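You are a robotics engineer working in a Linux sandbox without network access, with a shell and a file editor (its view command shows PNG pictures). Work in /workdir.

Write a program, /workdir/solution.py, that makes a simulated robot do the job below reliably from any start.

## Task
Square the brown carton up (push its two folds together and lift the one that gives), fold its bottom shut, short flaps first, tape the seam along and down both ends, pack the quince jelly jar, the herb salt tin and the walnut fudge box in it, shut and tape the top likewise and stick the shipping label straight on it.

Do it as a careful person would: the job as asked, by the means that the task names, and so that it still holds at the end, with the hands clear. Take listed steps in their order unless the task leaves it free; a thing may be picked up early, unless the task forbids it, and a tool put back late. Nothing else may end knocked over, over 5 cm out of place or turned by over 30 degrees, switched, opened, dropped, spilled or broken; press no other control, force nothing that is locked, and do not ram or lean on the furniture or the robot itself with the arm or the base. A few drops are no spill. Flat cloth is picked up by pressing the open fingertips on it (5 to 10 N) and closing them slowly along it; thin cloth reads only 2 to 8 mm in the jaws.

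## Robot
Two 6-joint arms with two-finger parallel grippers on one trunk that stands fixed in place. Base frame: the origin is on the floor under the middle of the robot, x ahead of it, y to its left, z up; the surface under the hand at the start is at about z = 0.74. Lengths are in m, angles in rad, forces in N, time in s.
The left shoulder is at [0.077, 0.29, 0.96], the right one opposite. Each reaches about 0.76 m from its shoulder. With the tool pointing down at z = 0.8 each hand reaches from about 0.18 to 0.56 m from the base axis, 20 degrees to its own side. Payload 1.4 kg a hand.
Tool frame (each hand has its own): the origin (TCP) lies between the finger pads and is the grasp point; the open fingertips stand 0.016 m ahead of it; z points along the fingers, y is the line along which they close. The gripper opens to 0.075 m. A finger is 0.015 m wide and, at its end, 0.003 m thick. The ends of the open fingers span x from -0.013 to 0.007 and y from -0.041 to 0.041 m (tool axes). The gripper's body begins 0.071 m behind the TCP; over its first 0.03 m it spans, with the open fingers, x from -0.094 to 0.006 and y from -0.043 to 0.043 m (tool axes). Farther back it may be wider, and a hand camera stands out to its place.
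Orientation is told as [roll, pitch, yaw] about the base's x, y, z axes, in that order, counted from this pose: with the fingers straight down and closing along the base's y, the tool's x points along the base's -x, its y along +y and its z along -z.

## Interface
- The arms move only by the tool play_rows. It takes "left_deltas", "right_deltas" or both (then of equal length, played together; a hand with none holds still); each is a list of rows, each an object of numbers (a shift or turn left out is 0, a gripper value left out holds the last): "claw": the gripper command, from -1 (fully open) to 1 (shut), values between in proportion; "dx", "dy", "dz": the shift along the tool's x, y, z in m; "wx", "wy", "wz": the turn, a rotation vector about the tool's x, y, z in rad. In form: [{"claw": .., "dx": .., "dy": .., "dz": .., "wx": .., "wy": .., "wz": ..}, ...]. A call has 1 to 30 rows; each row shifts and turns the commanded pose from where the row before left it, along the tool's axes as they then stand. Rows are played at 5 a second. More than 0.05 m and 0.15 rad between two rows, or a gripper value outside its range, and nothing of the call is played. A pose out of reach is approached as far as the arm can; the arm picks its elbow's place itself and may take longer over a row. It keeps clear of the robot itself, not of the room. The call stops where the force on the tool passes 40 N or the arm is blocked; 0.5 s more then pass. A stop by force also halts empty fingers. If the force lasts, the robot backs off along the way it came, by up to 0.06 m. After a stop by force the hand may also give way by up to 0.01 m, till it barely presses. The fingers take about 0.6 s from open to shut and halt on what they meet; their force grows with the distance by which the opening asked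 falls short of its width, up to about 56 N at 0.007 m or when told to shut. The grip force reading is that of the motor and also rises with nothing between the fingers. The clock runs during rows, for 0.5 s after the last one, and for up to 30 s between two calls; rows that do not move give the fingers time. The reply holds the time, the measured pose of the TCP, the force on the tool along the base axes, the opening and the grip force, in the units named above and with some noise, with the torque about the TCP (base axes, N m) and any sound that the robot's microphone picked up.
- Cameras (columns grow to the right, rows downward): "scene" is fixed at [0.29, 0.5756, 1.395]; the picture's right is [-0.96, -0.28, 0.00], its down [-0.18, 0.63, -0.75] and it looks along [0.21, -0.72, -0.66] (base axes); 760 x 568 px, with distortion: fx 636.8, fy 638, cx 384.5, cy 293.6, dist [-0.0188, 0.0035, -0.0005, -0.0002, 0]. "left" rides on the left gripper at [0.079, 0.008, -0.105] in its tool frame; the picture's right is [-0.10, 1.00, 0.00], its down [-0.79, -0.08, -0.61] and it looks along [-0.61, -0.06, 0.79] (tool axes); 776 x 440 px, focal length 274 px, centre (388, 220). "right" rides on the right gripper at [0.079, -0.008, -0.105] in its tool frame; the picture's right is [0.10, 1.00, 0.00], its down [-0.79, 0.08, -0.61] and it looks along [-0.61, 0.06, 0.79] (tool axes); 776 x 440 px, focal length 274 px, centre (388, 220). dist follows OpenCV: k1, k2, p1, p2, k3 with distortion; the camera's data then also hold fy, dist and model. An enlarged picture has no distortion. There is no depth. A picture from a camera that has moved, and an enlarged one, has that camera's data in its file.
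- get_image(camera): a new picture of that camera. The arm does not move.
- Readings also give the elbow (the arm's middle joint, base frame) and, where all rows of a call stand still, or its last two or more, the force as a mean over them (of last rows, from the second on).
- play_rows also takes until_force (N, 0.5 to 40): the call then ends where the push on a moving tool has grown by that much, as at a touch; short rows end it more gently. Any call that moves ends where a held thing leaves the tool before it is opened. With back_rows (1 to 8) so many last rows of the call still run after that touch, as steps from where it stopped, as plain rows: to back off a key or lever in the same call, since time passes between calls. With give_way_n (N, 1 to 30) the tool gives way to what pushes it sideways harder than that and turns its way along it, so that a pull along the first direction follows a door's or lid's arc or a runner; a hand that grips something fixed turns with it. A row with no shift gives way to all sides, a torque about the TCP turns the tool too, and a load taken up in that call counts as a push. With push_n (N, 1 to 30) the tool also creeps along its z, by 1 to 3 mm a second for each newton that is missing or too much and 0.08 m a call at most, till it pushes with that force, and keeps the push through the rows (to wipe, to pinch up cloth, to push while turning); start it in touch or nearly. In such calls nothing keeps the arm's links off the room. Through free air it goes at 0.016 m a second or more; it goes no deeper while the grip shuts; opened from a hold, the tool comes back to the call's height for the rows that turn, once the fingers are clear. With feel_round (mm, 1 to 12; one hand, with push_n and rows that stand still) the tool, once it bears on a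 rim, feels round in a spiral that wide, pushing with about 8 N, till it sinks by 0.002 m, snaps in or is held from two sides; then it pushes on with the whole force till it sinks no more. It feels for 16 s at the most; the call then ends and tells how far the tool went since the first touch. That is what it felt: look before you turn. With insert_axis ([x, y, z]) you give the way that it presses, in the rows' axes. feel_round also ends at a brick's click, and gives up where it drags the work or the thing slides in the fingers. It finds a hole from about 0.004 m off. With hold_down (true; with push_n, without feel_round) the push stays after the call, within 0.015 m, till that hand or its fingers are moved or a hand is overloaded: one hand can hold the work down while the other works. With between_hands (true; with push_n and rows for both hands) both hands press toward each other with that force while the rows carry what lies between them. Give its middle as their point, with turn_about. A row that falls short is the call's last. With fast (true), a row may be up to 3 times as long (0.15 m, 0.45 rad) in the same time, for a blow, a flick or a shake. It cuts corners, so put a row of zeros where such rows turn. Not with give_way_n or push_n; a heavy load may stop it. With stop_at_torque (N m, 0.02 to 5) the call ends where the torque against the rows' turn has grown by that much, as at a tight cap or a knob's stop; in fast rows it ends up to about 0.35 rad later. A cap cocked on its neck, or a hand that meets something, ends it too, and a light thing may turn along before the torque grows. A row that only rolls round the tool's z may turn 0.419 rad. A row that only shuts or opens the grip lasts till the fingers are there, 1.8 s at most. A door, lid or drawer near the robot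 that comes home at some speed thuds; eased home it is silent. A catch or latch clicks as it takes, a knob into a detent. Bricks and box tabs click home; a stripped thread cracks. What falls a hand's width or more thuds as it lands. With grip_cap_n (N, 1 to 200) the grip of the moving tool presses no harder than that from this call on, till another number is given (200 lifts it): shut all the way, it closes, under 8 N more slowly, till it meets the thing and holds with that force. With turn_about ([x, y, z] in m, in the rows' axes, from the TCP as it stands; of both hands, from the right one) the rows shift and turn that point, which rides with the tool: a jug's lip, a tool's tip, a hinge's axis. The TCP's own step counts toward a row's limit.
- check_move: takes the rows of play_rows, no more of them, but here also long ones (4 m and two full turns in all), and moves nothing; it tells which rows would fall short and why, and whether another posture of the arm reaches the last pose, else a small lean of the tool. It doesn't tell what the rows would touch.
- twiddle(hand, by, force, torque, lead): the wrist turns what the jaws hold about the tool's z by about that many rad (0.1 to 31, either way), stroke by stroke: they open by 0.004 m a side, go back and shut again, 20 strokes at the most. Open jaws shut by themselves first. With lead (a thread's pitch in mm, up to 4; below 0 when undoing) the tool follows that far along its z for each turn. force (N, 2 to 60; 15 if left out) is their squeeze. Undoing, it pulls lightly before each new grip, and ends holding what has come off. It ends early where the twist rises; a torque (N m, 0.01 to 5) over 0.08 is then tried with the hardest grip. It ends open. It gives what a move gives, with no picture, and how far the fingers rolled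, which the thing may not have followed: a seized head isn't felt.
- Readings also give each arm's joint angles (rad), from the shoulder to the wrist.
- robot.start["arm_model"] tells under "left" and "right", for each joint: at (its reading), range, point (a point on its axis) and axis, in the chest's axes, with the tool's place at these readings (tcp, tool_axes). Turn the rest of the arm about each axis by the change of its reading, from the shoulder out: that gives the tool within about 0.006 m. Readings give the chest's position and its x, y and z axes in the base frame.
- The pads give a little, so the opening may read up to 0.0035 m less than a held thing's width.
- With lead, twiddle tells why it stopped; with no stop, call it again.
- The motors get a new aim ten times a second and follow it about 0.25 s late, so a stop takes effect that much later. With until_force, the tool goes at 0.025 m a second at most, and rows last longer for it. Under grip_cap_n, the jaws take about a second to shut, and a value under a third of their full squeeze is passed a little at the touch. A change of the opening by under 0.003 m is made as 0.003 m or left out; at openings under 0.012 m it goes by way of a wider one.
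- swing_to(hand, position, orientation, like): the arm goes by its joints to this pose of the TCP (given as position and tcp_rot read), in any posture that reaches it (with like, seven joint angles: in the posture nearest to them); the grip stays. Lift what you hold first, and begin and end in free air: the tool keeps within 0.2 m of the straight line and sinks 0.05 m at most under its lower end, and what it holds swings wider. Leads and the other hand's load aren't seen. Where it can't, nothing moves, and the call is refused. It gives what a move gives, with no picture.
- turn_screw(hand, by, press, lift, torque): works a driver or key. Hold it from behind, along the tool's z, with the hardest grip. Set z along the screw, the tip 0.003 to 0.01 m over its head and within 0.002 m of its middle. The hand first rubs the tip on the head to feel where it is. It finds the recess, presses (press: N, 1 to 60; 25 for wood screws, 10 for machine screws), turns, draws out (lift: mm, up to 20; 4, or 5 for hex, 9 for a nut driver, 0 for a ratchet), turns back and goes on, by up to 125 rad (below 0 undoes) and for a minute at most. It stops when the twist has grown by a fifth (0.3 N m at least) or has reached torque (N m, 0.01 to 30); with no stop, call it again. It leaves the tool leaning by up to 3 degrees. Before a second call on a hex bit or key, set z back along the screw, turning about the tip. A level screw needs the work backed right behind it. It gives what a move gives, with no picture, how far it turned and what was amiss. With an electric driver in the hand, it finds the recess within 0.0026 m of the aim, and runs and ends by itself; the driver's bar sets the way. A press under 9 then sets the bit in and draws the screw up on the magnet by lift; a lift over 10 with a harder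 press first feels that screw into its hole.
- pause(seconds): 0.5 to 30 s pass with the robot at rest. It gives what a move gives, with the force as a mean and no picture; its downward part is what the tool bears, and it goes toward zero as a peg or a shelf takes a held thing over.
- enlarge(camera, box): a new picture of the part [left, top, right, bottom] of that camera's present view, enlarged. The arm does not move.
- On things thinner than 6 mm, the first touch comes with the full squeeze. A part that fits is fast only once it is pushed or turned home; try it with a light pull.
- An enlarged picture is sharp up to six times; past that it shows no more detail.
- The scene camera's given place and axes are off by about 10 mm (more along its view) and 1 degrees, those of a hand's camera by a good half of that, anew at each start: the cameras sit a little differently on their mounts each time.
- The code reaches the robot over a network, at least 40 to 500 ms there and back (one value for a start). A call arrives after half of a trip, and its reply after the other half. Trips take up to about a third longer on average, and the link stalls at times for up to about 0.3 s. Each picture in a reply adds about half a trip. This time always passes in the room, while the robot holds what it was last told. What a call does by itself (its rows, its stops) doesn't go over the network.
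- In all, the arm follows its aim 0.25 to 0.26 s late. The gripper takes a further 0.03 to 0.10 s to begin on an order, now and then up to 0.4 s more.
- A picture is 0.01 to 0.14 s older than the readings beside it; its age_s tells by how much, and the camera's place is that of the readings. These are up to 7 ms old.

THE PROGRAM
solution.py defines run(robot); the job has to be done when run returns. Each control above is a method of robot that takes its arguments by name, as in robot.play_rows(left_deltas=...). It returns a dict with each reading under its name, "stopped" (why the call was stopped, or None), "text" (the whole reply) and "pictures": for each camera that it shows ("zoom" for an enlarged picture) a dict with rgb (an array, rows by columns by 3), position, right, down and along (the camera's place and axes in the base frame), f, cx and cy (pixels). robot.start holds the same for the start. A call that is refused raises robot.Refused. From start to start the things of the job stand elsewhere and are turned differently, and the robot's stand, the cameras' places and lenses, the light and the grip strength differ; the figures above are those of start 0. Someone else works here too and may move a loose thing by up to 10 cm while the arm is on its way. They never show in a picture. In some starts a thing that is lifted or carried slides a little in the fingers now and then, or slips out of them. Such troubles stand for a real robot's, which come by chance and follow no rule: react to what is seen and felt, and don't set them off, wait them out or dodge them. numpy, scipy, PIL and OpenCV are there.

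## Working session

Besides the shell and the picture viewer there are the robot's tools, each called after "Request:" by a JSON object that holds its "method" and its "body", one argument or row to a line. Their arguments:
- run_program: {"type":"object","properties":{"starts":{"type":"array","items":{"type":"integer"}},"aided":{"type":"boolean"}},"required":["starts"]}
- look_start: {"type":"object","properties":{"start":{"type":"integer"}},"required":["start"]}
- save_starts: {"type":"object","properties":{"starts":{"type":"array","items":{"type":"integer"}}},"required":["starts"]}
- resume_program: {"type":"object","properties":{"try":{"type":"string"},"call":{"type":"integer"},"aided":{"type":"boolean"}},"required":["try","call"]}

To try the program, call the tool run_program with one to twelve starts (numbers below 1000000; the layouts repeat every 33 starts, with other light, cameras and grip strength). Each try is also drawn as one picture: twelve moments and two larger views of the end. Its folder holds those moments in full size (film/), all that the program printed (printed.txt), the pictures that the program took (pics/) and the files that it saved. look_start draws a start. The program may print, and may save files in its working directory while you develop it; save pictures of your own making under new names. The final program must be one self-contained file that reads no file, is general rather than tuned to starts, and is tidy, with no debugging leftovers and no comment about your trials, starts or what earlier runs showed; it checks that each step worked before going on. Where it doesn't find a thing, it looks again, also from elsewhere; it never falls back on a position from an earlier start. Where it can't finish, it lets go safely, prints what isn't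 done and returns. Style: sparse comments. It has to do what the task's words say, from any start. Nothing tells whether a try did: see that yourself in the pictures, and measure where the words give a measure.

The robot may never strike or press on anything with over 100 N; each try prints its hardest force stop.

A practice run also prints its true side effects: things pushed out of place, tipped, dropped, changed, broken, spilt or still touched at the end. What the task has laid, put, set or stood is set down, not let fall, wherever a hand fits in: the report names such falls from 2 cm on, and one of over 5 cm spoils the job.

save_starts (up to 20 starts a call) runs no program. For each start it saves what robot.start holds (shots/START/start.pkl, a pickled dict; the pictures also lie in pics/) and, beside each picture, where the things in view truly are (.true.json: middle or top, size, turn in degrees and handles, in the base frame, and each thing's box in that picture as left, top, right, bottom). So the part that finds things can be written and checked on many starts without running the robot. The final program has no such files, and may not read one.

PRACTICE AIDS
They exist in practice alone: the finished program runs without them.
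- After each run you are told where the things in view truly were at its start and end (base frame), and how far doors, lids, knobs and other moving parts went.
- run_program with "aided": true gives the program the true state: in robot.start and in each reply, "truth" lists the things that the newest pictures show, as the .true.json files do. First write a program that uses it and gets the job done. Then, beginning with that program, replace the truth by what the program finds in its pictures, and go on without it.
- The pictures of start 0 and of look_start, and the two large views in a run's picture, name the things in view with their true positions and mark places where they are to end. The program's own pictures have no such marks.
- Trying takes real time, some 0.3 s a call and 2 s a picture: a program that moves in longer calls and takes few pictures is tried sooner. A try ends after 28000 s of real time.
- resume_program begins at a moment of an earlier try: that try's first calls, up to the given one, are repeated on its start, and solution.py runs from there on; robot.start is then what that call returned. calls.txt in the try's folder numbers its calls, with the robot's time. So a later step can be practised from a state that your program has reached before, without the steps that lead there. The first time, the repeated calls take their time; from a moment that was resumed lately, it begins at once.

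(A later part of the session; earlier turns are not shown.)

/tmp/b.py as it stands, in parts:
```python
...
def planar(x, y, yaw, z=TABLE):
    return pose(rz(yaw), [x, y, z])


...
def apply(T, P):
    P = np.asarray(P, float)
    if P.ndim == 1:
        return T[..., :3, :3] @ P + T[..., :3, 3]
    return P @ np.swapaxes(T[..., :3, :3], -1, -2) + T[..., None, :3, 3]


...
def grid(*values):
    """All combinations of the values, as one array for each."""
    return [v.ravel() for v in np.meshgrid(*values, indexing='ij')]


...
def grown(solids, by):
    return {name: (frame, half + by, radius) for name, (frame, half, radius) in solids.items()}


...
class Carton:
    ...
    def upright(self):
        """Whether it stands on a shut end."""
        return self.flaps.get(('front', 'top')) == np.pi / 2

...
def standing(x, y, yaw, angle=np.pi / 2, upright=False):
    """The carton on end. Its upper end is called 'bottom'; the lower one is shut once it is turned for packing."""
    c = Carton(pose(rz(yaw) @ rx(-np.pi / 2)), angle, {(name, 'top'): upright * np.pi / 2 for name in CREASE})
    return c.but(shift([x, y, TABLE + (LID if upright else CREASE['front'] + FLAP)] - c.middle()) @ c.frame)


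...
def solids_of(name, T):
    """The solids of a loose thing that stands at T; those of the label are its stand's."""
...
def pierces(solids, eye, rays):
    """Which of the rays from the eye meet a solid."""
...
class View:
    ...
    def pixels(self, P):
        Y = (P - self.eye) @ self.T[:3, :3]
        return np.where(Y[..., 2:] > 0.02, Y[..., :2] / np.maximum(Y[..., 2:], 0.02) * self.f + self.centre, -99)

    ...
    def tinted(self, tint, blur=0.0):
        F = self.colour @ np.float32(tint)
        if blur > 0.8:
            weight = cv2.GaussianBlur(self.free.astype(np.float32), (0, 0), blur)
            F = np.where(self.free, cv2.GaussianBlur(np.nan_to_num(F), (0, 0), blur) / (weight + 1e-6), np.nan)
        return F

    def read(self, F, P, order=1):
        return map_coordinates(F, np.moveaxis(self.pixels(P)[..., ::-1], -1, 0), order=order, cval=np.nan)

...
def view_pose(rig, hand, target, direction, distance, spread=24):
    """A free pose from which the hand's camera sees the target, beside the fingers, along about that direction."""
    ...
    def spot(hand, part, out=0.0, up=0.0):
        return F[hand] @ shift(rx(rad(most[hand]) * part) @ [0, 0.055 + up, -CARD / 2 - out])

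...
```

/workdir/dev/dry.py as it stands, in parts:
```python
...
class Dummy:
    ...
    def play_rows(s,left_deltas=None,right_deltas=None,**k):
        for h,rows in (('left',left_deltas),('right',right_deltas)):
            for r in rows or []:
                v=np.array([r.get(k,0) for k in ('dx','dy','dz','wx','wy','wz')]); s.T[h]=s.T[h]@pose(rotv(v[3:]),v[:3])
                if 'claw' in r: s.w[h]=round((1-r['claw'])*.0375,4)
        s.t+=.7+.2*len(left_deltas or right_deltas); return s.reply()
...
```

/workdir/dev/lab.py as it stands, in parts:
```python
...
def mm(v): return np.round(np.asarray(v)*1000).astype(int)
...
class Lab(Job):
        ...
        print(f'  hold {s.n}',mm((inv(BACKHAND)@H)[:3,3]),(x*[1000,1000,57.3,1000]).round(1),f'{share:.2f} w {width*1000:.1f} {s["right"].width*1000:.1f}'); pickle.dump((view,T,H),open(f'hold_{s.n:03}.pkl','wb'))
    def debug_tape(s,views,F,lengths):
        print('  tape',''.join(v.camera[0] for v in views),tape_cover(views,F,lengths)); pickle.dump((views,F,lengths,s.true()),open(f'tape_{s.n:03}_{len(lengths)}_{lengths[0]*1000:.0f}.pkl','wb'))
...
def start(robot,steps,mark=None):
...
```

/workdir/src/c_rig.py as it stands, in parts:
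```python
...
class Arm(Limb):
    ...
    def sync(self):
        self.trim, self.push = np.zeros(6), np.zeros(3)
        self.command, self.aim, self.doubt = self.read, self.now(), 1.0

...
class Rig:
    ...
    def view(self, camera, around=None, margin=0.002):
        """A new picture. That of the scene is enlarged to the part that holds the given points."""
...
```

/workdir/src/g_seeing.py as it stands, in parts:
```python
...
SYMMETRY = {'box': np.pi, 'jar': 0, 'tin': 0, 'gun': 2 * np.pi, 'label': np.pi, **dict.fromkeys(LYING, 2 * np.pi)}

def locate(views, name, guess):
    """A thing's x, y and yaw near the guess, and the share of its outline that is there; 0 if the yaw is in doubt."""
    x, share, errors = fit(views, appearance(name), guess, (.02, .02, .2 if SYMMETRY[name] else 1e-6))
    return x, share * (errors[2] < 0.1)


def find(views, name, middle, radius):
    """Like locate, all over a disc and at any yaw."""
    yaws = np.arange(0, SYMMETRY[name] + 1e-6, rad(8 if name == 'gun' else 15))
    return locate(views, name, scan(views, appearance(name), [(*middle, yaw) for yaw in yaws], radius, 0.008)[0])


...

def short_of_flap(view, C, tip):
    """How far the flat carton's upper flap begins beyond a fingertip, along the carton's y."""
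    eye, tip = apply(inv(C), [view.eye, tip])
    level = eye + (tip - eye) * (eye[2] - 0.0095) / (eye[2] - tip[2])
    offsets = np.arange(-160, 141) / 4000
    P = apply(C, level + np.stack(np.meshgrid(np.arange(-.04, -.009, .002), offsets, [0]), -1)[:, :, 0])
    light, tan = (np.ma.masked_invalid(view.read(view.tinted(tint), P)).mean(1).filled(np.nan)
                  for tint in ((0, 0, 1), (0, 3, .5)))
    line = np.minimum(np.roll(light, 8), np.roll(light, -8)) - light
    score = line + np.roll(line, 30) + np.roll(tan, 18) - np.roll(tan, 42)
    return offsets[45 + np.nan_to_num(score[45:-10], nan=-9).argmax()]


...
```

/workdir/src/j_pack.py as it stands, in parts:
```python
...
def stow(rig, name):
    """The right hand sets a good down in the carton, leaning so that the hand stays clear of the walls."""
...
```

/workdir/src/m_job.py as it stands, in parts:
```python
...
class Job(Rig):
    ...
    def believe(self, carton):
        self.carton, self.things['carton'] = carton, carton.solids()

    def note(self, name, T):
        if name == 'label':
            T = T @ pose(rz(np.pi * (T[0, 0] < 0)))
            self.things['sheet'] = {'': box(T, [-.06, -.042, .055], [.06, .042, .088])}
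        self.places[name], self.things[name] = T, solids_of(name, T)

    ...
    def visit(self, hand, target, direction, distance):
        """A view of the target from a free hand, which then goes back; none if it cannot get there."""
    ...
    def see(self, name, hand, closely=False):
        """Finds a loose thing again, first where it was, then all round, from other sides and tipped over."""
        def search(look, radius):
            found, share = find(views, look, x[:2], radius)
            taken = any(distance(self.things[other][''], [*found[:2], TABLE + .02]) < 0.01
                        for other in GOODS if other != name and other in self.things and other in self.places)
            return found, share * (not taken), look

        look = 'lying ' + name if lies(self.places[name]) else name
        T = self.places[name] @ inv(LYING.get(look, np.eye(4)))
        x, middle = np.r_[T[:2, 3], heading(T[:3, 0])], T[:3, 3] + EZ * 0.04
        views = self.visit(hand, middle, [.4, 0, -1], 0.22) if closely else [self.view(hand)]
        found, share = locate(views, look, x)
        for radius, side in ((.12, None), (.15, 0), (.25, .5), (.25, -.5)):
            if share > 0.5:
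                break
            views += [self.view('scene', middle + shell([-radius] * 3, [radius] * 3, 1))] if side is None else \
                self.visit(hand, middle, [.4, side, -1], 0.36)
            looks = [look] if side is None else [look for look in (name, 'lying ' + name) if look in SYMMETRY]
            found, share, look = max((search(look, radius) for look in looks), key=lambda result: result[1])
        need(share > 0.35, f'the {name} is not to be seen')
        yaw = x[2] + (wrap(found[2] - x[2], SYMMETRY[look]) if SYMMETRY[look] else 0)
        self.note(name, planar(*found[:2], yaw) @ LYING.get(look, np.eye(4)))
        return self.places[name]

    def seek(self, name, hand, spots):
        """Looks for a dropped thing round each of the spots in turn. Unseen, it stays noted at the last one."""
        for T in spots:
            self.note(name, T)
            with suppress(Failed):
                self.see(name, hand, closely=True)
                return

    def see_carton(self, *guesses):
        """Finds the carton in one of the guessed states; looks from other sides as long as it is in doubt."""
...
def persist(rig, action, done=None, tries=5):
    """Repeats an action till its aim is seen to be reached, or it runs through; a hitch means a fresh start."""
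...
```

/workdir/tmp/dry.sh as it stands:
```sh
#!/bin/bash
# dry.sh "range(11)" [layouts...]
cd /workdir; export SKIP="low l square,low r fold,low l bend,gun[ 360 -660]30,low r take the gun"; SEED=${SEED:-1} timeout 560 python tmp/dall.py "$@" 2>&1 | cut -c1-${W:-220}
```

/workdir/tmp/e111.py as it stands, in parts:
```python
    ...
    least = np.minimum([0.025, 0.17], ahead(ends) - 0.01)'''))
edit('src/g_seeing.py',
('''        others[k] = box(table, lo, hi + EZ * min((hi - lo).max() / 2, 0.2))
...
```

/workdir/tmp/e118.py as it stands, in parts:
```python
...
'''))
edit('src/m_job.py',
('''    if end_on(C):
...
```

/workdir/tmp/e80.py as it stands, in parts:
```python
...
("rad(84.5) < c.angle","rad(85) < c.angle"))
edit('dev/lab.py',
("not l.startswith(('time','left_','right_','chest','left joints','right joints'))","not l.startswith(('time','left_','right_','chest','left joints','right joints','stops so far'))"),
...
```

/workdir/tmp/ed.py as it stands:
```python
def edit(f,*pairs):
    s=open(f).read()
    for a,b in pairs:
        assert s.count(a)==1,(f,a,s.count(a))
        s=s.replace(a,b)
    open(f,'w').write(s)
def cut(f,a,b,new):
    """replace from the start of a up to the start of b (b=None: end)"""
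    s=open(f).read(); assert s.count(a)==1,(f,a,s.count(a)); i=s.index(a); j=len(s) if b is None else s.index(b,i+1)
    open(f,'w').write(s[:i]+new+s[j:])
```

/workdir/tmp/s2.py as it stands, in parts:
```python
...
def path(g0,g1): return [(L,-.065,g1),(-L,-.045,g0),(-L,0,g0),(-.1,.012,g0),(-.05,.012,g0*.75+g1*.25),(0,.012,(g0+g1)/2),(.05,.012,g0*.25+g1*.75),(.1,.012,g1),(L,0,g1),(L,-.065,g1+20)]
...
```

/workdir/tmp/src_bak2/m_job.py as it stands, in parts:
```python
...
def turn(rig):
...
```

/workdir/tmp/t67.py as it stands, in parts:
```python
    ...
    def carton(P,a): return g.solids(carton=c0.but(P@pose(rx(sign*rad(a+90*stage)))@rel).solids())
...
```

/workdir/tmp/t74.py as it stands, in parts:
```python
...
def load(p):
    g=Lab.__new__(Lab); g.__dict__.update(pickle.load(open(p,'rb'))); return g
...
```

```bash
cd /workdir && cut -c1-190 runs/120_start24/log.txt
```

```text
[330 522s] see_carton [ 418 -183  795] yaw=113 up=-1.00 wall=91.5  | err=[ 0.   0.  -0.3] rot=[-0.   0.  -0.3] wall-0.4  slr:0.61/2.1 
[339 534s] see_carton [ 485 -203  795] yaw=133 up=-1.00 wall=91.5  | err=[-2.2  0.9 -0.2] rot=[-0.  -0.   0.4] wall-0.3  slr:0.66/1.9 
[342 541s] take box at [560 171] moved [-6 -8] err [-3.9 -8.9] 2.1 tilt 0 1
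[352 559s] put_down box at [337 -32] moved [  7 -12] err [-0.8  1.1] -0.3 tilt 0 1
[355 568s] take box at [337 -32] moved [0 0] err [-1.   0.8] -0.3 tilt 0 1
[360 574s] see_carton [ 485 -203  795] yaw=133 up=-1.00 wall=91.5  | err=[-2.1 -0.6 -0.2] rot=[-0. -0.  0.] wall-0.0  sl:0.83/2.4 
[367 588s] (stowed) [ 485 -203  795] yaw=133 up=-1.00 wall=91.5  l:[ 515 -132  269] e=[ 1 -1  4] r:[ 14 -25 -79] e=[ 3  3 -1]
[373 600s] take jar at [577  61] moved [-5  4] err [-6.6  1.4] 0.0 tilt 0 1
[385 618s] put_down jar at [331 -25] moved [ 1 -5] err [-2.9  2.9] -0.0 tilt 0 1
[388 625s] take jar at [334 -28] moved [ 3 -3] err [-0.3 -0.3] -0.0 tilt 0 1
[396 633s] see_carton [ 485 -203  795] yaw=133 up=-1.00 wall=91.5  | err=[-2.2  0.7 -0.2] rot=[ 0.  -0.  -0.3] wall+0.1  sl:0.82/2.3 
DROP jar 396
[397 644s] HITCH a thing slipped out of the fingers
[398 644s] (HITCH a thing slipped out of the fingers) [ 485 -203  795] yaw=133 up=-1.00 wall=91.5  l:[ 513 -133  268] e=[-1 -1  2] r:[  7  -5 155] e=[-1 -3  7]
Starting afresh, since a thing slipped out of the fingers.
[409 661s] seek jar at [332 -48] moved [ -2 -20] err [-0.6 -0.8] -0.0 tilt 0 2
[412 661s] see_carton [ 485 -203  795] yaw=133 up=-1.00 wall=91.5  | err=[-1.3 -1.5 -0.3] rot=[-0.  -0.  -0.2] wall+0.1  slr:0.64/1.7 
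[415 666s] take jar at [331 -48] moved [0 0] err [-0.6 -0.6] -0.0 tilt 0 1
[421 672s] see_carton [ 485 -203  795] yaw=133 up=-1.00 wall=91.5  | err=[-3.1  1.1 -0.2] rot=[ 0.  -0.   0.2] wall-0.0  slr:0.77/1.9 
[425 680s] (stowed) [ 485 -203  795] yaw=133 up=-1.00 wall=91.5  l:[ 513 -131  264] e=[-1  1 -2] r:[ 13  25 -46] e=[3 1 1]
  low l take the tin: m=0.23 z=[ 0.55 -0.15 -0.82]
[431 692s] take tin at [663 154] moved [-5  4] err [-7.4  1.5] 0.0 tilt 0 1
[443 712s] put_down tin at [335 -29] moved [ 5 -9] err [-1.9  1.4] -0.0 tilt 0 1
[446 719s] take tin at [337 -31] moved [ 2 -2] err [-0.2 -0.8] -0.0 tilt 0 1
[454 728s] see_carton [ 485 -203  795] yaw=133 up=-1.00 wall=91.5  | err=[-2.8  0.4 -0.3] rot=[-0. -0. -0.] wall-0.0 bb+6 sl:0.72/2.5 
DROP tin 455
[456 742s] HITCH a thing slipped out of the fingers
[457 742s] (HITCH a thing slipped out of the fingers) [ 482 -201  795] yaw=133 up=-1.00 wall=91.5  l:[ 513 -131  269] e=[ 1 -3  3] r:[ 76  26 -47] e=[ 3  3 -2]
Starting afresh, since a thing slipped out of the fingers.
[507 840s] see_carton [ 482 -201  795] yaw=133 up=-1.00 wall=91.5  | err=[-0.7 -1.6 -0.3] rot=[ 0.  -0.  -0.6] wall-0.1 bb+6 fb+6 slr:0.63/1.7 
[520 870s] HITCH the tin is not to be seen
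[521 870s] (HITCH the tin is not to be seen) [ 483 -201  795] yaw=133 up=-1.00 wall=91.5  l:[ 511 -131  265] e=[-1 -2 -1] r:[224   1  -7] e=[0 2 0]
Starting afresh, since the tin is not to be seen.
[532 887s] see_carton [ 483 -201  795] yaw=133 up=-1.00 wall=91.5  | err=[-1.3 -2.2 -0.2] rot=[ 0.   0.  -0.7] wall+0.3  slr:0.60/1.6 
[545 914s] HITCH the tin is not to be seen
[546 914s] (HITCH the tin is not to be seen) [ 483 -201  795] yaw=133 up=-1.00 wall=91.5  l:[ 511 -130  265] e=[-1 -1 -1] r:[224   0  -7] e=[0 2 0]
Starting afresh, since the tin is not to be seen.
[557 931s] see_carton [ 483 -201  795] yaw=133 up=-1.00 wall=91.5  | err=[-1.5 -2.  -0.2] rot=[ 0.   0.  -0.6] wall+0.5  slr:0.59/1.7 
[570 958s] HITCH the tin is not to be seen
[571 958s] (HITCH the tin is not to be seen) [ 483 -201  795] yaw=133 up=-1.00 wall=91.5  l:[ 510 -131  265] e=[-2 -3 -1] r:[224  -1  -5] e=[0 0 2]
Starting afresh, since the tin is not to be seen.
[582 975s] see_carton [ 483 -201  795] yaw=133 up=-1.00 wall=91.5  | err=[-1.6 -2.1 -0.2] rot=[ 0.   0.  -0.5] wall+0.3  slr:0.58/1.7 
[595 1002s] HITCH the tin is not to be seen
[596 1002s] (HITCH the tin is not to be seen) [ 483 -201  795] yaw=133 up=-1.00 wall=91.5  l:[ 511 -131  265] e=[-1 -3  0] r:[223  -2  -7] e=[-1  0  0]
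Starting afresh, since the tin is not to be seen.
[607 1019s] see_carton [ 483 -201  795] yaw=133 up=-1.00 wall=91.5  | err=[-1.  -1.3 -0.3] rot=[ 0.   0.  -0.9] wall+0.3 fb+6 slr:0.58/1.7 
FAILED 6 the tin is not to be seen
```

```bash
cd /workdir; ls runs/120_start24/ | grep see_ | tr '\n' ' '; python - <<'E'
import sys,glob; sys.path.insert(0,'dev'); from lab import *
ims=[]
for f in sorted(glob.glob('runs/120_start24/see_4[6-9]*.pkl'))[:1]:
    views,name,before,true=pickle.load(open(f,'rb')); print(f,name,mm(before[:3,3]),len(views))
    for v in views: ims.append(cv2.resize(v.rgb[...,::-1],(776,440)))
while len(ims)%2: ims.append(ims[0]*0)
cv2.imwrite('tmp/m.png',np.vstack([np.hstack(ims[i:i+2]) for i in range(0,len(ims),2)]))
E
```

```text
see_342.pkl see_352.pkl see_355.pkl see_373.pkl see_385.pkl see_388.pkl see_409.pkl see_415.pkl see_431.pkl see_443.pkl see_446.pkl see_478.pkl see_491.pkl see_504.pkl see_520.pkl see_545.pkl see_570.pkl see_595.pkl runs/120_start24/see_478.pkl tin [ 441 -148  740] 5
```

View /workdir/tmp/m.png

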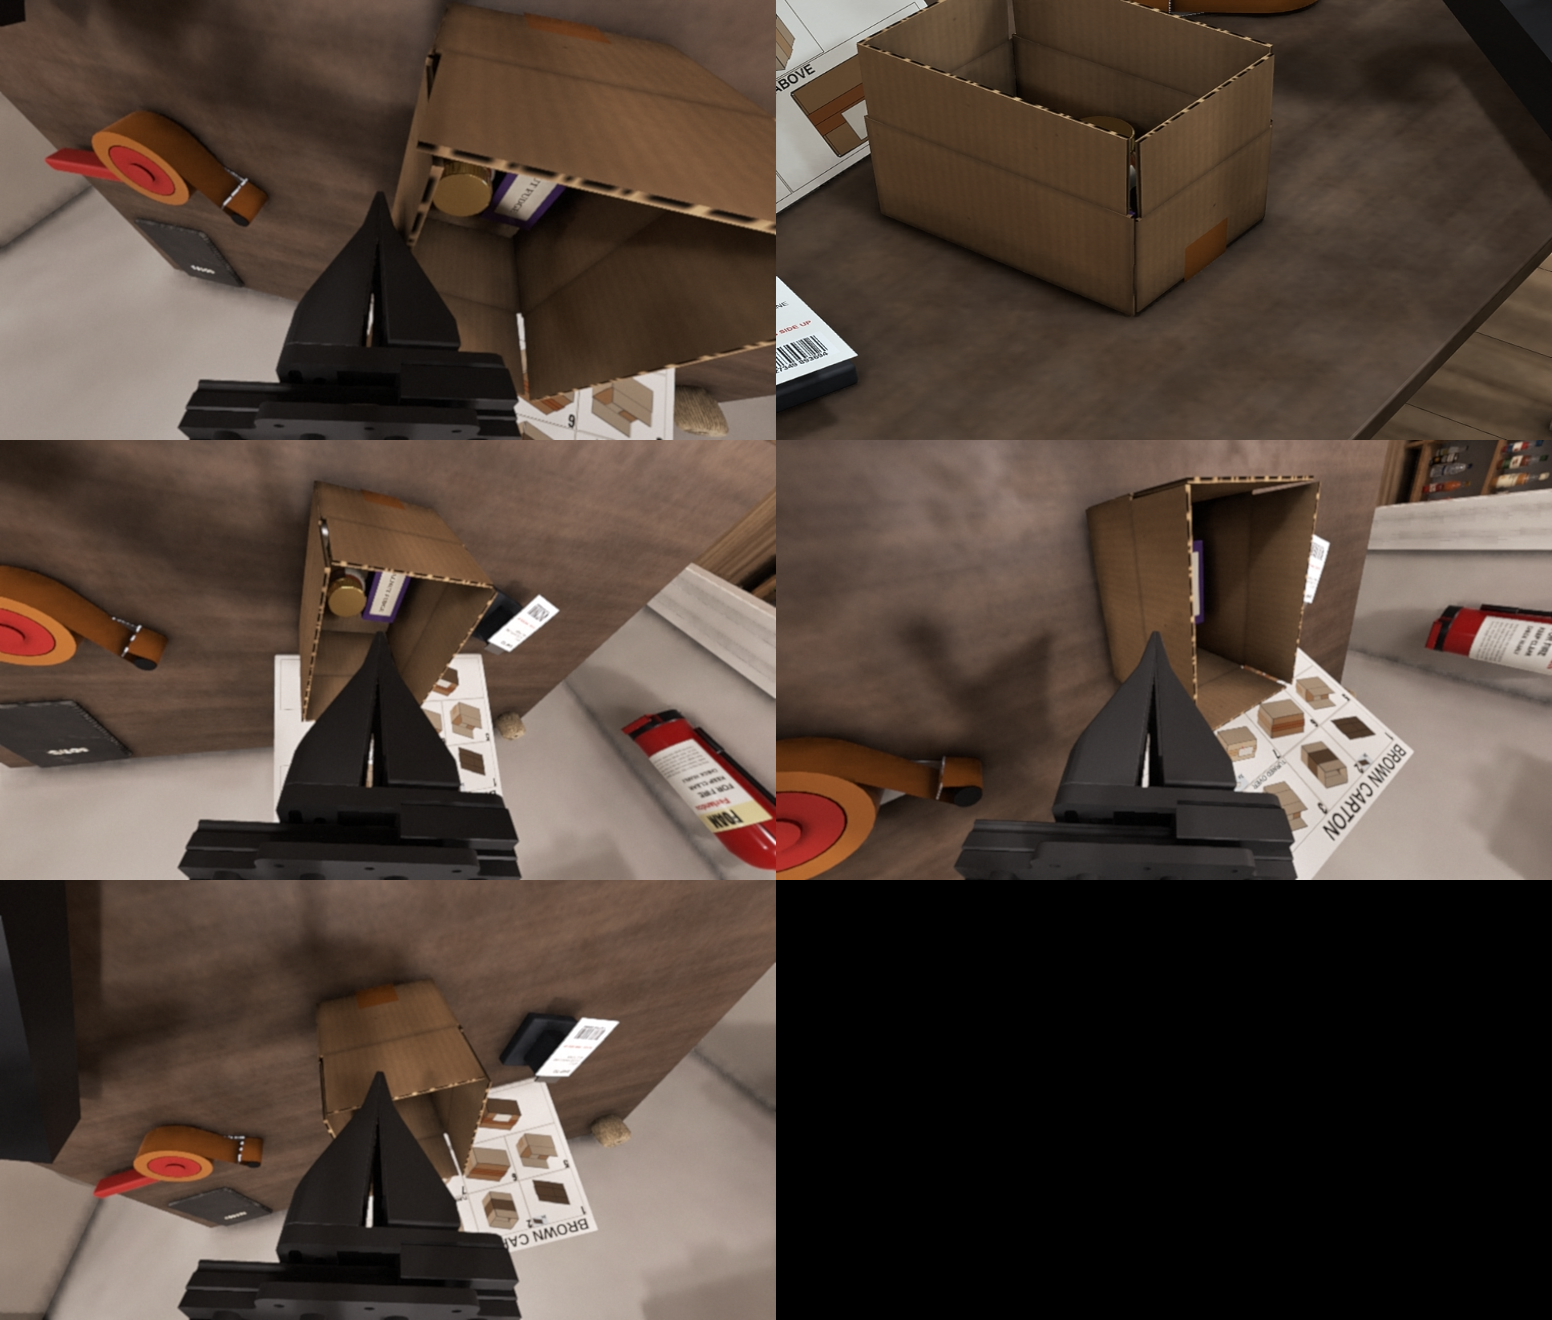

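```bash
cd /workdir && cat > tmp/e120.py <<'E'
import sys; sys.path.insert(0,'tmp')
from ed import *
edit('src/m_job.py',
('''        """Looks for a dropped thing round each of the spots in turn. Unseen, it stays noted at the last one."""
        for T in spots:
            self.note(name, T)
            with suppress(Failed):
                self.see(name, hand, closely=True)
                return
''','''        """Looks for a dropped thing round the spots, then in the open carton. Unseen, it stays at the last spot."""
        for T in spots:
            self.note(name, T)
            with suppress(Failed):
                self.see(name, hand, closely=True)
                return
        middle = self.carton.middle()
        views = self.visit('right', middle, -EZ, 0.27) if name in GOODS and self.carton.upright() else []
        for look in looks_of(name) if views else ():
            found, share = find(views, look, middle[:2], 0.1)
            self.debug_inside(views, look, found, share)
            if share > 0.45:
                self.note(name, planar(*found))
'''),
('''            looks = [look] if side is None else [look for look in (name, 'lying ' + name) if look in SYMMETRY]
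''','''            looks = [look] if side is None else looks_of(name)
'''))
edit('src/g_seeing.py',
('''def locate(views''','''def looks_of(name):
    return [look for look in (name, 'lying ' + name) if look in SYMMETRY]


def locate(views'''))
edit('dev/lab.py',
('''    def debug_tape(s''','''    def debug_inside(s,views,look,found,share):
        print('  inside',look,mm(found[:2]),f'{share:.2f}','eye',mm(apply(inv(s.carton.lid()),views[0].eye))); pickle.dump((views,s.carton),open(f'inside_{s.n:03}.pkl','wb'))
    def debug_tape(s'''))
E
python tmp/e120.py; cat tmp/build.py | head -30; python - <<'E'
import sys; sys.path.insert(0,'/workdir/dev'); from lab import *
for r in ('112_start24','112_start57','112_start90','112_start123'):
    g=Lab.__new__(Lab); g.__dict__.update(pickle.load(open(f'runs/{r}/mark_s6.pkl','rb')))
    for d in (.24,.27,.3):
        T=view_pose(g,'right',g.carton.middle(),-EZ,d); print(r,d,mm(apply(inv(g.carton.lid()),(T@g['right'].mount@g['right'].lens)[:3,3])))
E
```

```text
"""builds the self-contained solution: python tmp/build.py [out]"""
import glob,re,sys,ast
src=[open(f).read().strip('\n') for f in sorted(glob.glob('/workdir/src/[a-z]_*.py'))]
text='\n\n\n'.join(src)+'\n'
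lines=[l for l in text.split('\n') if not re.match(r'\s*(rig|self)\.(debug\w*|mark)\(',l)]
text='\n'.join(lines)
ast.parse(text)
for k,l in enumerate(lines):
    if len(l)>120: print('long',k+1,len(l),l.strip()[:70])
    if re.search(r'debug|mark\(',l): print('left',k+1,l)
open(sys.argv[1] if len(sys.argv)>1 else '/workdir/solution.py','w').write(text)
print(len(lines),'lines')
112_start24 0.24 [  3  78 172]
112_start24 0.27 [ 27   8 214]
112_start24 0.3 [ 30   9 244]
112_start57 0.24 [ -2 100 163]
112_start57 0.27 [ 27   7 214]
112_start57 0.3 [ 30   8 244]
112_start90 0.24 [ -2 100 163]
112_start90 0.27 [ 27   8 214]
112_start90 0.3 [ 30   9 244]
112_start123 0.24 [  3  78 172]
112_start123 0.27 [ 19  35 212]
112_start123 0.3 [ 30   9 244]
```

```bash
cd /workdir && sed -i "s/self.visit('right', middle, -EZ, 0.27)/self.visit('right', middle, -EZ, 0.29)/" src/m_job.py && cat > solution.py <<'E'
import sys; sys.path.insert(0,'/workdir/dev')
from lab import *
done=set()
def drop(s,name):
    a=s['right']
    if a.held and a.held[0]==name and name not in done:
        done.add(name); print('DROP',name,s.n)
        s.robot.play_rows(right_deltas=[{'claw':-1}]*4); s.robot.play_rows(right_deltas=[{'claw':1}]*4)
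_travel=Lab.travel
def travel(s,*a,**k):
    _travel(s,*a,**k)
    if sys._getframe(1).f_code.co_name=='stow' and 'right' in k: drop(s,'tin')
Lab.travel=travel
def prep(g):
    for a in g.arms.values():
        a.note(g.robot.start); a.jaws=a.width; a.sync(); a.last_held=a.aim
    for n in ('box','jar'): del g.places[n],g.things[n]
    g.note('tin',planar(.337,-.031,0)); g.believe(standing(*SPOT[True],rad(91.5),True))
    g.travel(**REST); g.see_carton(g.carton)
    m=g.carton.middle(); views=g.visit('right',m,-EZ,.29)
    for look in SYMMETRY:
        if look not in('gun','label'): g.debug_inside(views,look,*find(views,look,m[:2],.1))
def tin(g): persist(g,lambda g:stow(g,'tin'),lambda c:'tin' not in g.places,2)
def run(robot):
    start(robot,[prep,tin],'112_start24/mark_s5')
E
sed -n '443,450p' runs/120_start24/calls.txt
```

```text
443 710.5 s play_rows
444 712.1 s play_rows
445 712.2 s get_image
446 715.6 s play_rows
447 718.7 s play_rows
448 718.8 s get_image
449 720.8 s play_rows
450 721.8 s play_rows
```

Request:
{"method": "resume_program", "body": {
  "try": "120_start24",
  "call": 448,
  "aided": true
}}

```text
start 24: the program ran to its end; ended at 876 s after 75 calls; force stops 0; side effects: parcel salt was dropped, not set down; herb salt tin was let fall 20 cm into its place; picture: runs/121_start24/film.png
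truly, at the start (base frame, m): brown carton middle [0.422, -0.152, 0.742], turned -168.0 degrees; quince jelly jar middle [0.589, 0.059, 0.777], turned -100.0 degrees; brown carton inside top [0.412, -0.106, 0.816], turned -168.0 degrees; herb salt tin middle [0.676, 0.151, 0.77], turned -144.0 degrees; walnut fudge box middle [0.57, 0.179, 0.758], turned -122.0 degrees; shipping label middle [0.685, -0.024, 0.815], turned -156.0 degrees; brown carton back wall middle [0.281, -0.183, 0.751], turned to 178.0 degrees (shut 90.0, open 0.0); brown carton back bottom flap middle [0.261, -0.094, 0.751], turned to 0.0 degrees (shut 90.0, open 0.0); brown carton right bottom flap middle [0.23, -0.105, 0.744], turned to 0.0 degrees (shut 90.0, open 0.0); brown carton back top flap middle [0.3, -0.271, 0.751], turned to 0.1 degrees (shut 90.0, open 0.0); brown carton front bottom flap middle [0.403, -0.064, 0.742], turned to 0.0 degrees (shut 90.0, open 0.0); brown carton left wall middle [0.454, -0.145, 0.749], turned to 2.0 degrees (shut 90.0, open 0.0); brown carton left bottom flap middle [0.436, -0.061, 0.749], turned to 0.0 degrees (shut 90.0, open 0.0); brown carton front top flap middle [0.441, -0.24, 0.742], turned to 0.1 degrees (shut 90.0, open 0.0); brown carton left top flap middle [0.472, -0.229, 0.749], turned to 0.0 degrees (shut 90.0, open 0.0); red tape gun middle [0.295, -0.372, 0.769], turned -51.0 degrees
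truly, at the end (base frame, m): brown carton middle [0.432, -0.254, 0.795], turned 134.0 degrees; quince jelly jar middle [0.462, -0.217, 0.781], turned 152.0 degrees; herb salt tin middle [0.402, -0.174, 0.773], turned 138.0 degrees; walnut fudge box middle [0.505, -0.174, 0.765], turned -46.0 degrees; shipping label middle [0.685, -0.024, 0.815], turned -156.0 degrees; brown carton front top flap middle [0.433, -0.253, 0.885], turned to 1.1 degrees (shut 90.0, open 0.0); brown carton right top flap middle [0.411, -0.125, 0.881], turned to 1.3 degrees (shut 90.0, open 0.0); brown carton right wall middle [0.411, -0.124, 0.795], turned to 88.5 degrees (shut 90.0, open 0.0); brown carton back top flap middle [0.536, -0.149, 0.885], turned to 1.0 degrees (shut 90.0, open 0.0); brown carton left top flap middle [0.558, -0.278, 0.881], turned to 1.0 degrees (shut 90.0, open 0.0); brown carton right bottom flap middle [0.437, -0.15, 0.745], turned to 89.7 degrees (shut 90.0, open 0.0); brown carton front bottom flap middle [0.459, -0.228, 0.742], turned to 90.0 degrees (shut 90.0, open 0.0); brown carton back wall middle [0.537, -0.149, 0.795], turned to 91.5 degrees (shut 90.0, open 0.0); brown carton left wall middle [0.559, -0.278, 0.795], turned to 88.5 degrees (shut 90.0, open 0.0); red tape gun middle [0.257, -0.573, 0.769], turned 50.0 degrees; brown carton back bottom flap middle [0.51, -0.174, 0.742], turned to 90.0 degrees (shut 90.0, open 0.0)
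truly, parts that move: brown carton back wall turns from 90 (shut) to 0 (open) degrees: 178 at the start, 91.5 to 178 on the way, 91.5 at the end; brown carton back bottom flap turns from 90 (shut) to 0 (open) degrees: 0 at the start, 0 to 90.2 on the way, 90 at the end; brown carton right bottom flap turns from 90 (shut) to 0 (open) degrees: 0 at the start, 0 to 89.9 on the way, 89.7 at the end; brown carton back top flap turns from 90 (shut) to 0 (open) degrees: 0.1 at the start, 0.1 to 1 on the way, 1 at the end; brown carton front bottom flap turns from 90 (shut) to 0 (open) degrees: 0 at the start, 0 to 90.2 on the way, 90 at the end; brown carton left wall turns from 90 (shut) to 0 (open) degrees: 2 at the start, 2 to 88.5 on the way, 88.5 at the end; brown carton left bottom flap turns from 90 (shut) to 0 (open) degrees: 0 at the start, 0 to 89.9 on the way, 89.7 at the end; brown carton front top flap turns from 90 (shut) to 0 (open) degrees: 0.1 at the start, 0.1 to 10.5 on the way, 1.1 at the end
```

```bash
cd /workdir; cut -c1-170 runs/121_start24/log.txt
```

```text
[329 722s] prep [ 485 -203  795] yaw=133 up=-1.00 wall=91.5  | err=[-1.3 -0.5 -0.3] rot=[-0.   0.  -0.6] wall+0.3 fb+6 slr:0.61/1.6 
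  inside box [ 504 -176] 0.93 eye [ 32   8 233]
  inside jar [ 460 -219] 0.76 eye [ 32   8 233]
  inside tin [ 460 -218] 0.35 eye [ 32   8 233]
  inside lying jar [ 508 -177] 0.20 eye [ 32   8 233]
  inside lying tin [ 486 -147] 0.45 eye [ 32   8 233]
[335 736s] take tin at [337 -31] moved [0 0] err [-0.1 -0.7] -0.0 tilt 0 1
[342 743s] stow [ 485 -203  795] yaw=133 up=-1.00 wall=91.5  | err=[-2.5  0.8 -0.3] rot=[-0.   0.  -0.1] wall+0.3 fb+6 bb+6 sl:0.71/2.5 
DROP tin 343
[344 757s] HITCH a thing slipped out of the fingers
[345 757s] (HITCH a thing slipped out of the fingers) [ 482 -202  795] yaw=134 up=-1.00 wall=91.5  l:[ 510 -142  269] e=[2 2 4] r:[ 75  19 -43] e=[ 1 -1  3]
Starting afresh, since a thing slipped out of the fingers.
  inside tin [ 459 -216] 0.47 eye [ 30   6 232]
  inside lying tin [ 454 -222] 0.43 eye [ 30   6 232]
[398 875s] persist [ 482 -202  795] yaw=134 up=-1.00 wall=91.5  | err=[-0.5 -1.  -0.3] rot=[ 0.   0.  -0.2] wall+0.2 bb+7 fb+6 slr:0.64/1.7 
The tin is seen in the carton, into which it has slipped, and is left as it lies.
```

```bash
cd /workdir && python - <<'E'
import sys,glob; sys.path.insert(0,'dev'); from lab import *
ims=[]
for f in sorted(glob.glob('runs/121_start24/inside_*.pkl')):
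    views,c=pickle.load(open(f,'rb')); im=views[0].rgb[...,::-1].copy()
    for p in views[0].pixels(apply(c.lid(),np.array([[x,y,-.07] for x in(-.105,.105) for y in(-.0725,.0725)]))): cv2.circle(im,tuple(map(int,p)),2,(0,255,0),-1)
    ims.append(cv2.resize(im[20:320,230:560],None,fx=2.3,fy=2.3))
cv2.imwrite('tmp/m.png',np.hstack(ims))
E
```

```text
(no output)
```

View /workdir/tmp/m.png

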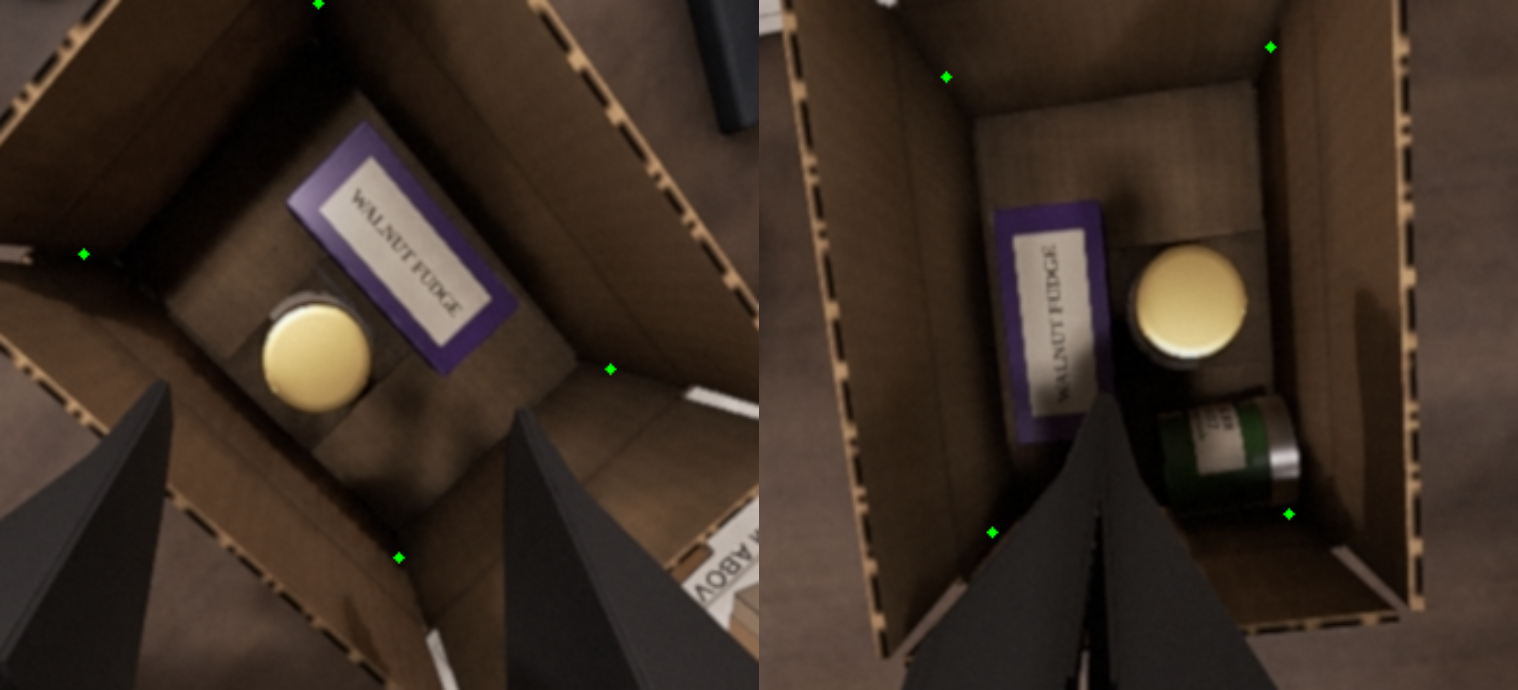

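```bash
cd /workdir && cat > tmp/e121.py <<'E'
import sys; sys.path.insert(0,'tmp')
from ed import *
edit('src/m_job.py',
('''        middle = self.carton.middle()
        views = self.visit('right', middle, -EZ, 0.29) if name in GOODS and self.carton.upright() else []
        for look in looks_of(name) if views else ():
            found, share = find(views, look, middle[:2], 0.1)
            self.debug_inside(views, look, found, share)
            if share > 0.45:
                self.note(name, planar(*found))
''','''        if name in GOODS and self.carton.upright():
            middle, packed = self.carton.middle(), GOODS.keys() - self.places.keys()
            if any(foreign_area(view, self.carton, packed) > 3e-4 for view in self.visit('right', middle, -EZ, 0.29)):
                self.note(name, planar(*middle[:2], 0))
'''),
('''            looks = [look] if side is None else looks_of(name)
''','''            looks = [look] if side is None else [look for look in (name, 'lying ' + name) if look in SYMMETRY]
'''))
edit('src/g_seeing.py',
('''def looks_of(name):
    return [look for look in (name, 'lying ' + name) if look in SYMMETRY]


''',''),
('''def short_of_flap(''','''def foreign_area(view, c, packed):
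    """How much of the open carton's floor, seen from above, is covered by something other than the packed goods."""
    P = apply(c.lid(), np.c_[tuple(grid(np.arange(-.099, .1, .003), np.arange(-.066, .067, .003), [-.09]))])
    for name in packed:
        solids = solids_of(name, planar(*find([view], name, c.middle()[:2], 0.1)[0]))
        P = P[~pierces(grown(solids, 0.008).values(), view.eye, P - view.eye)]
    colour = np.array([view.read(view.tinted(tint), P) for tint in (-EX, -EY, EZ)]).T
    return (colour - np.nanmedian(colour, 0) > [0.35, 0.5, 0.8]).any(1).sum() * 0.003 ** 2


def short_of_flap('''))
E
python tmp/e121.py; python - <<'E'
import sys,glob; sys.path.insert(0,'/workdir/dev'); from lab import *
for f in sorted(glob.glob('runs/121_start24/inside_*.pkl')):
    views,c=pickle.load(open(f,'rb'))
    print(f,[(p,round(foreign_area(views[0],c,p)*1e4,1)) for p in (['box','jar'],['box'],['jar'],[])])
E
```

```text
runs/121_start24/inside_332.pkl [(['box', 'jar'], np.float64(0.1)), (['box'], np.float64(22.2)), (['jar'], np.float64(55.6)), ([], np.float64(77.1))]
runs/121_start24/inside_395.pkl [(['box', 'jar'], np.float64(8.6)), (['box'], np.float64(28.3)), (['jar'], np.float64(49.5)), ([], np.float64(70.3))]
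```

```bash
cd /workdir && W=200 tmp/dry.sh "range(11)" 28 31 2>&1 | tail -3; python tmp/build.py && cp solution.py tmp/built_122.py && cp -r src tmp/src_bak22 && python -m pyflakes solution.py 2>/dev/null | head; python -c "import solution" && echo ok
```

```text
28 (30s,790s): off [2 3] [ 1 -1]; gun[ 380 -660]20; jar[550 220]; slide[12  3]-10; box[390   0]; jar[390 -20]; tin[390 -20]
31 (26s,761s): off [-2  4] [-6  0]; gun[ 360 -660]20; box[330 100]; jar[350 -20]; tin[350 -20]
2875 lines
ok
```

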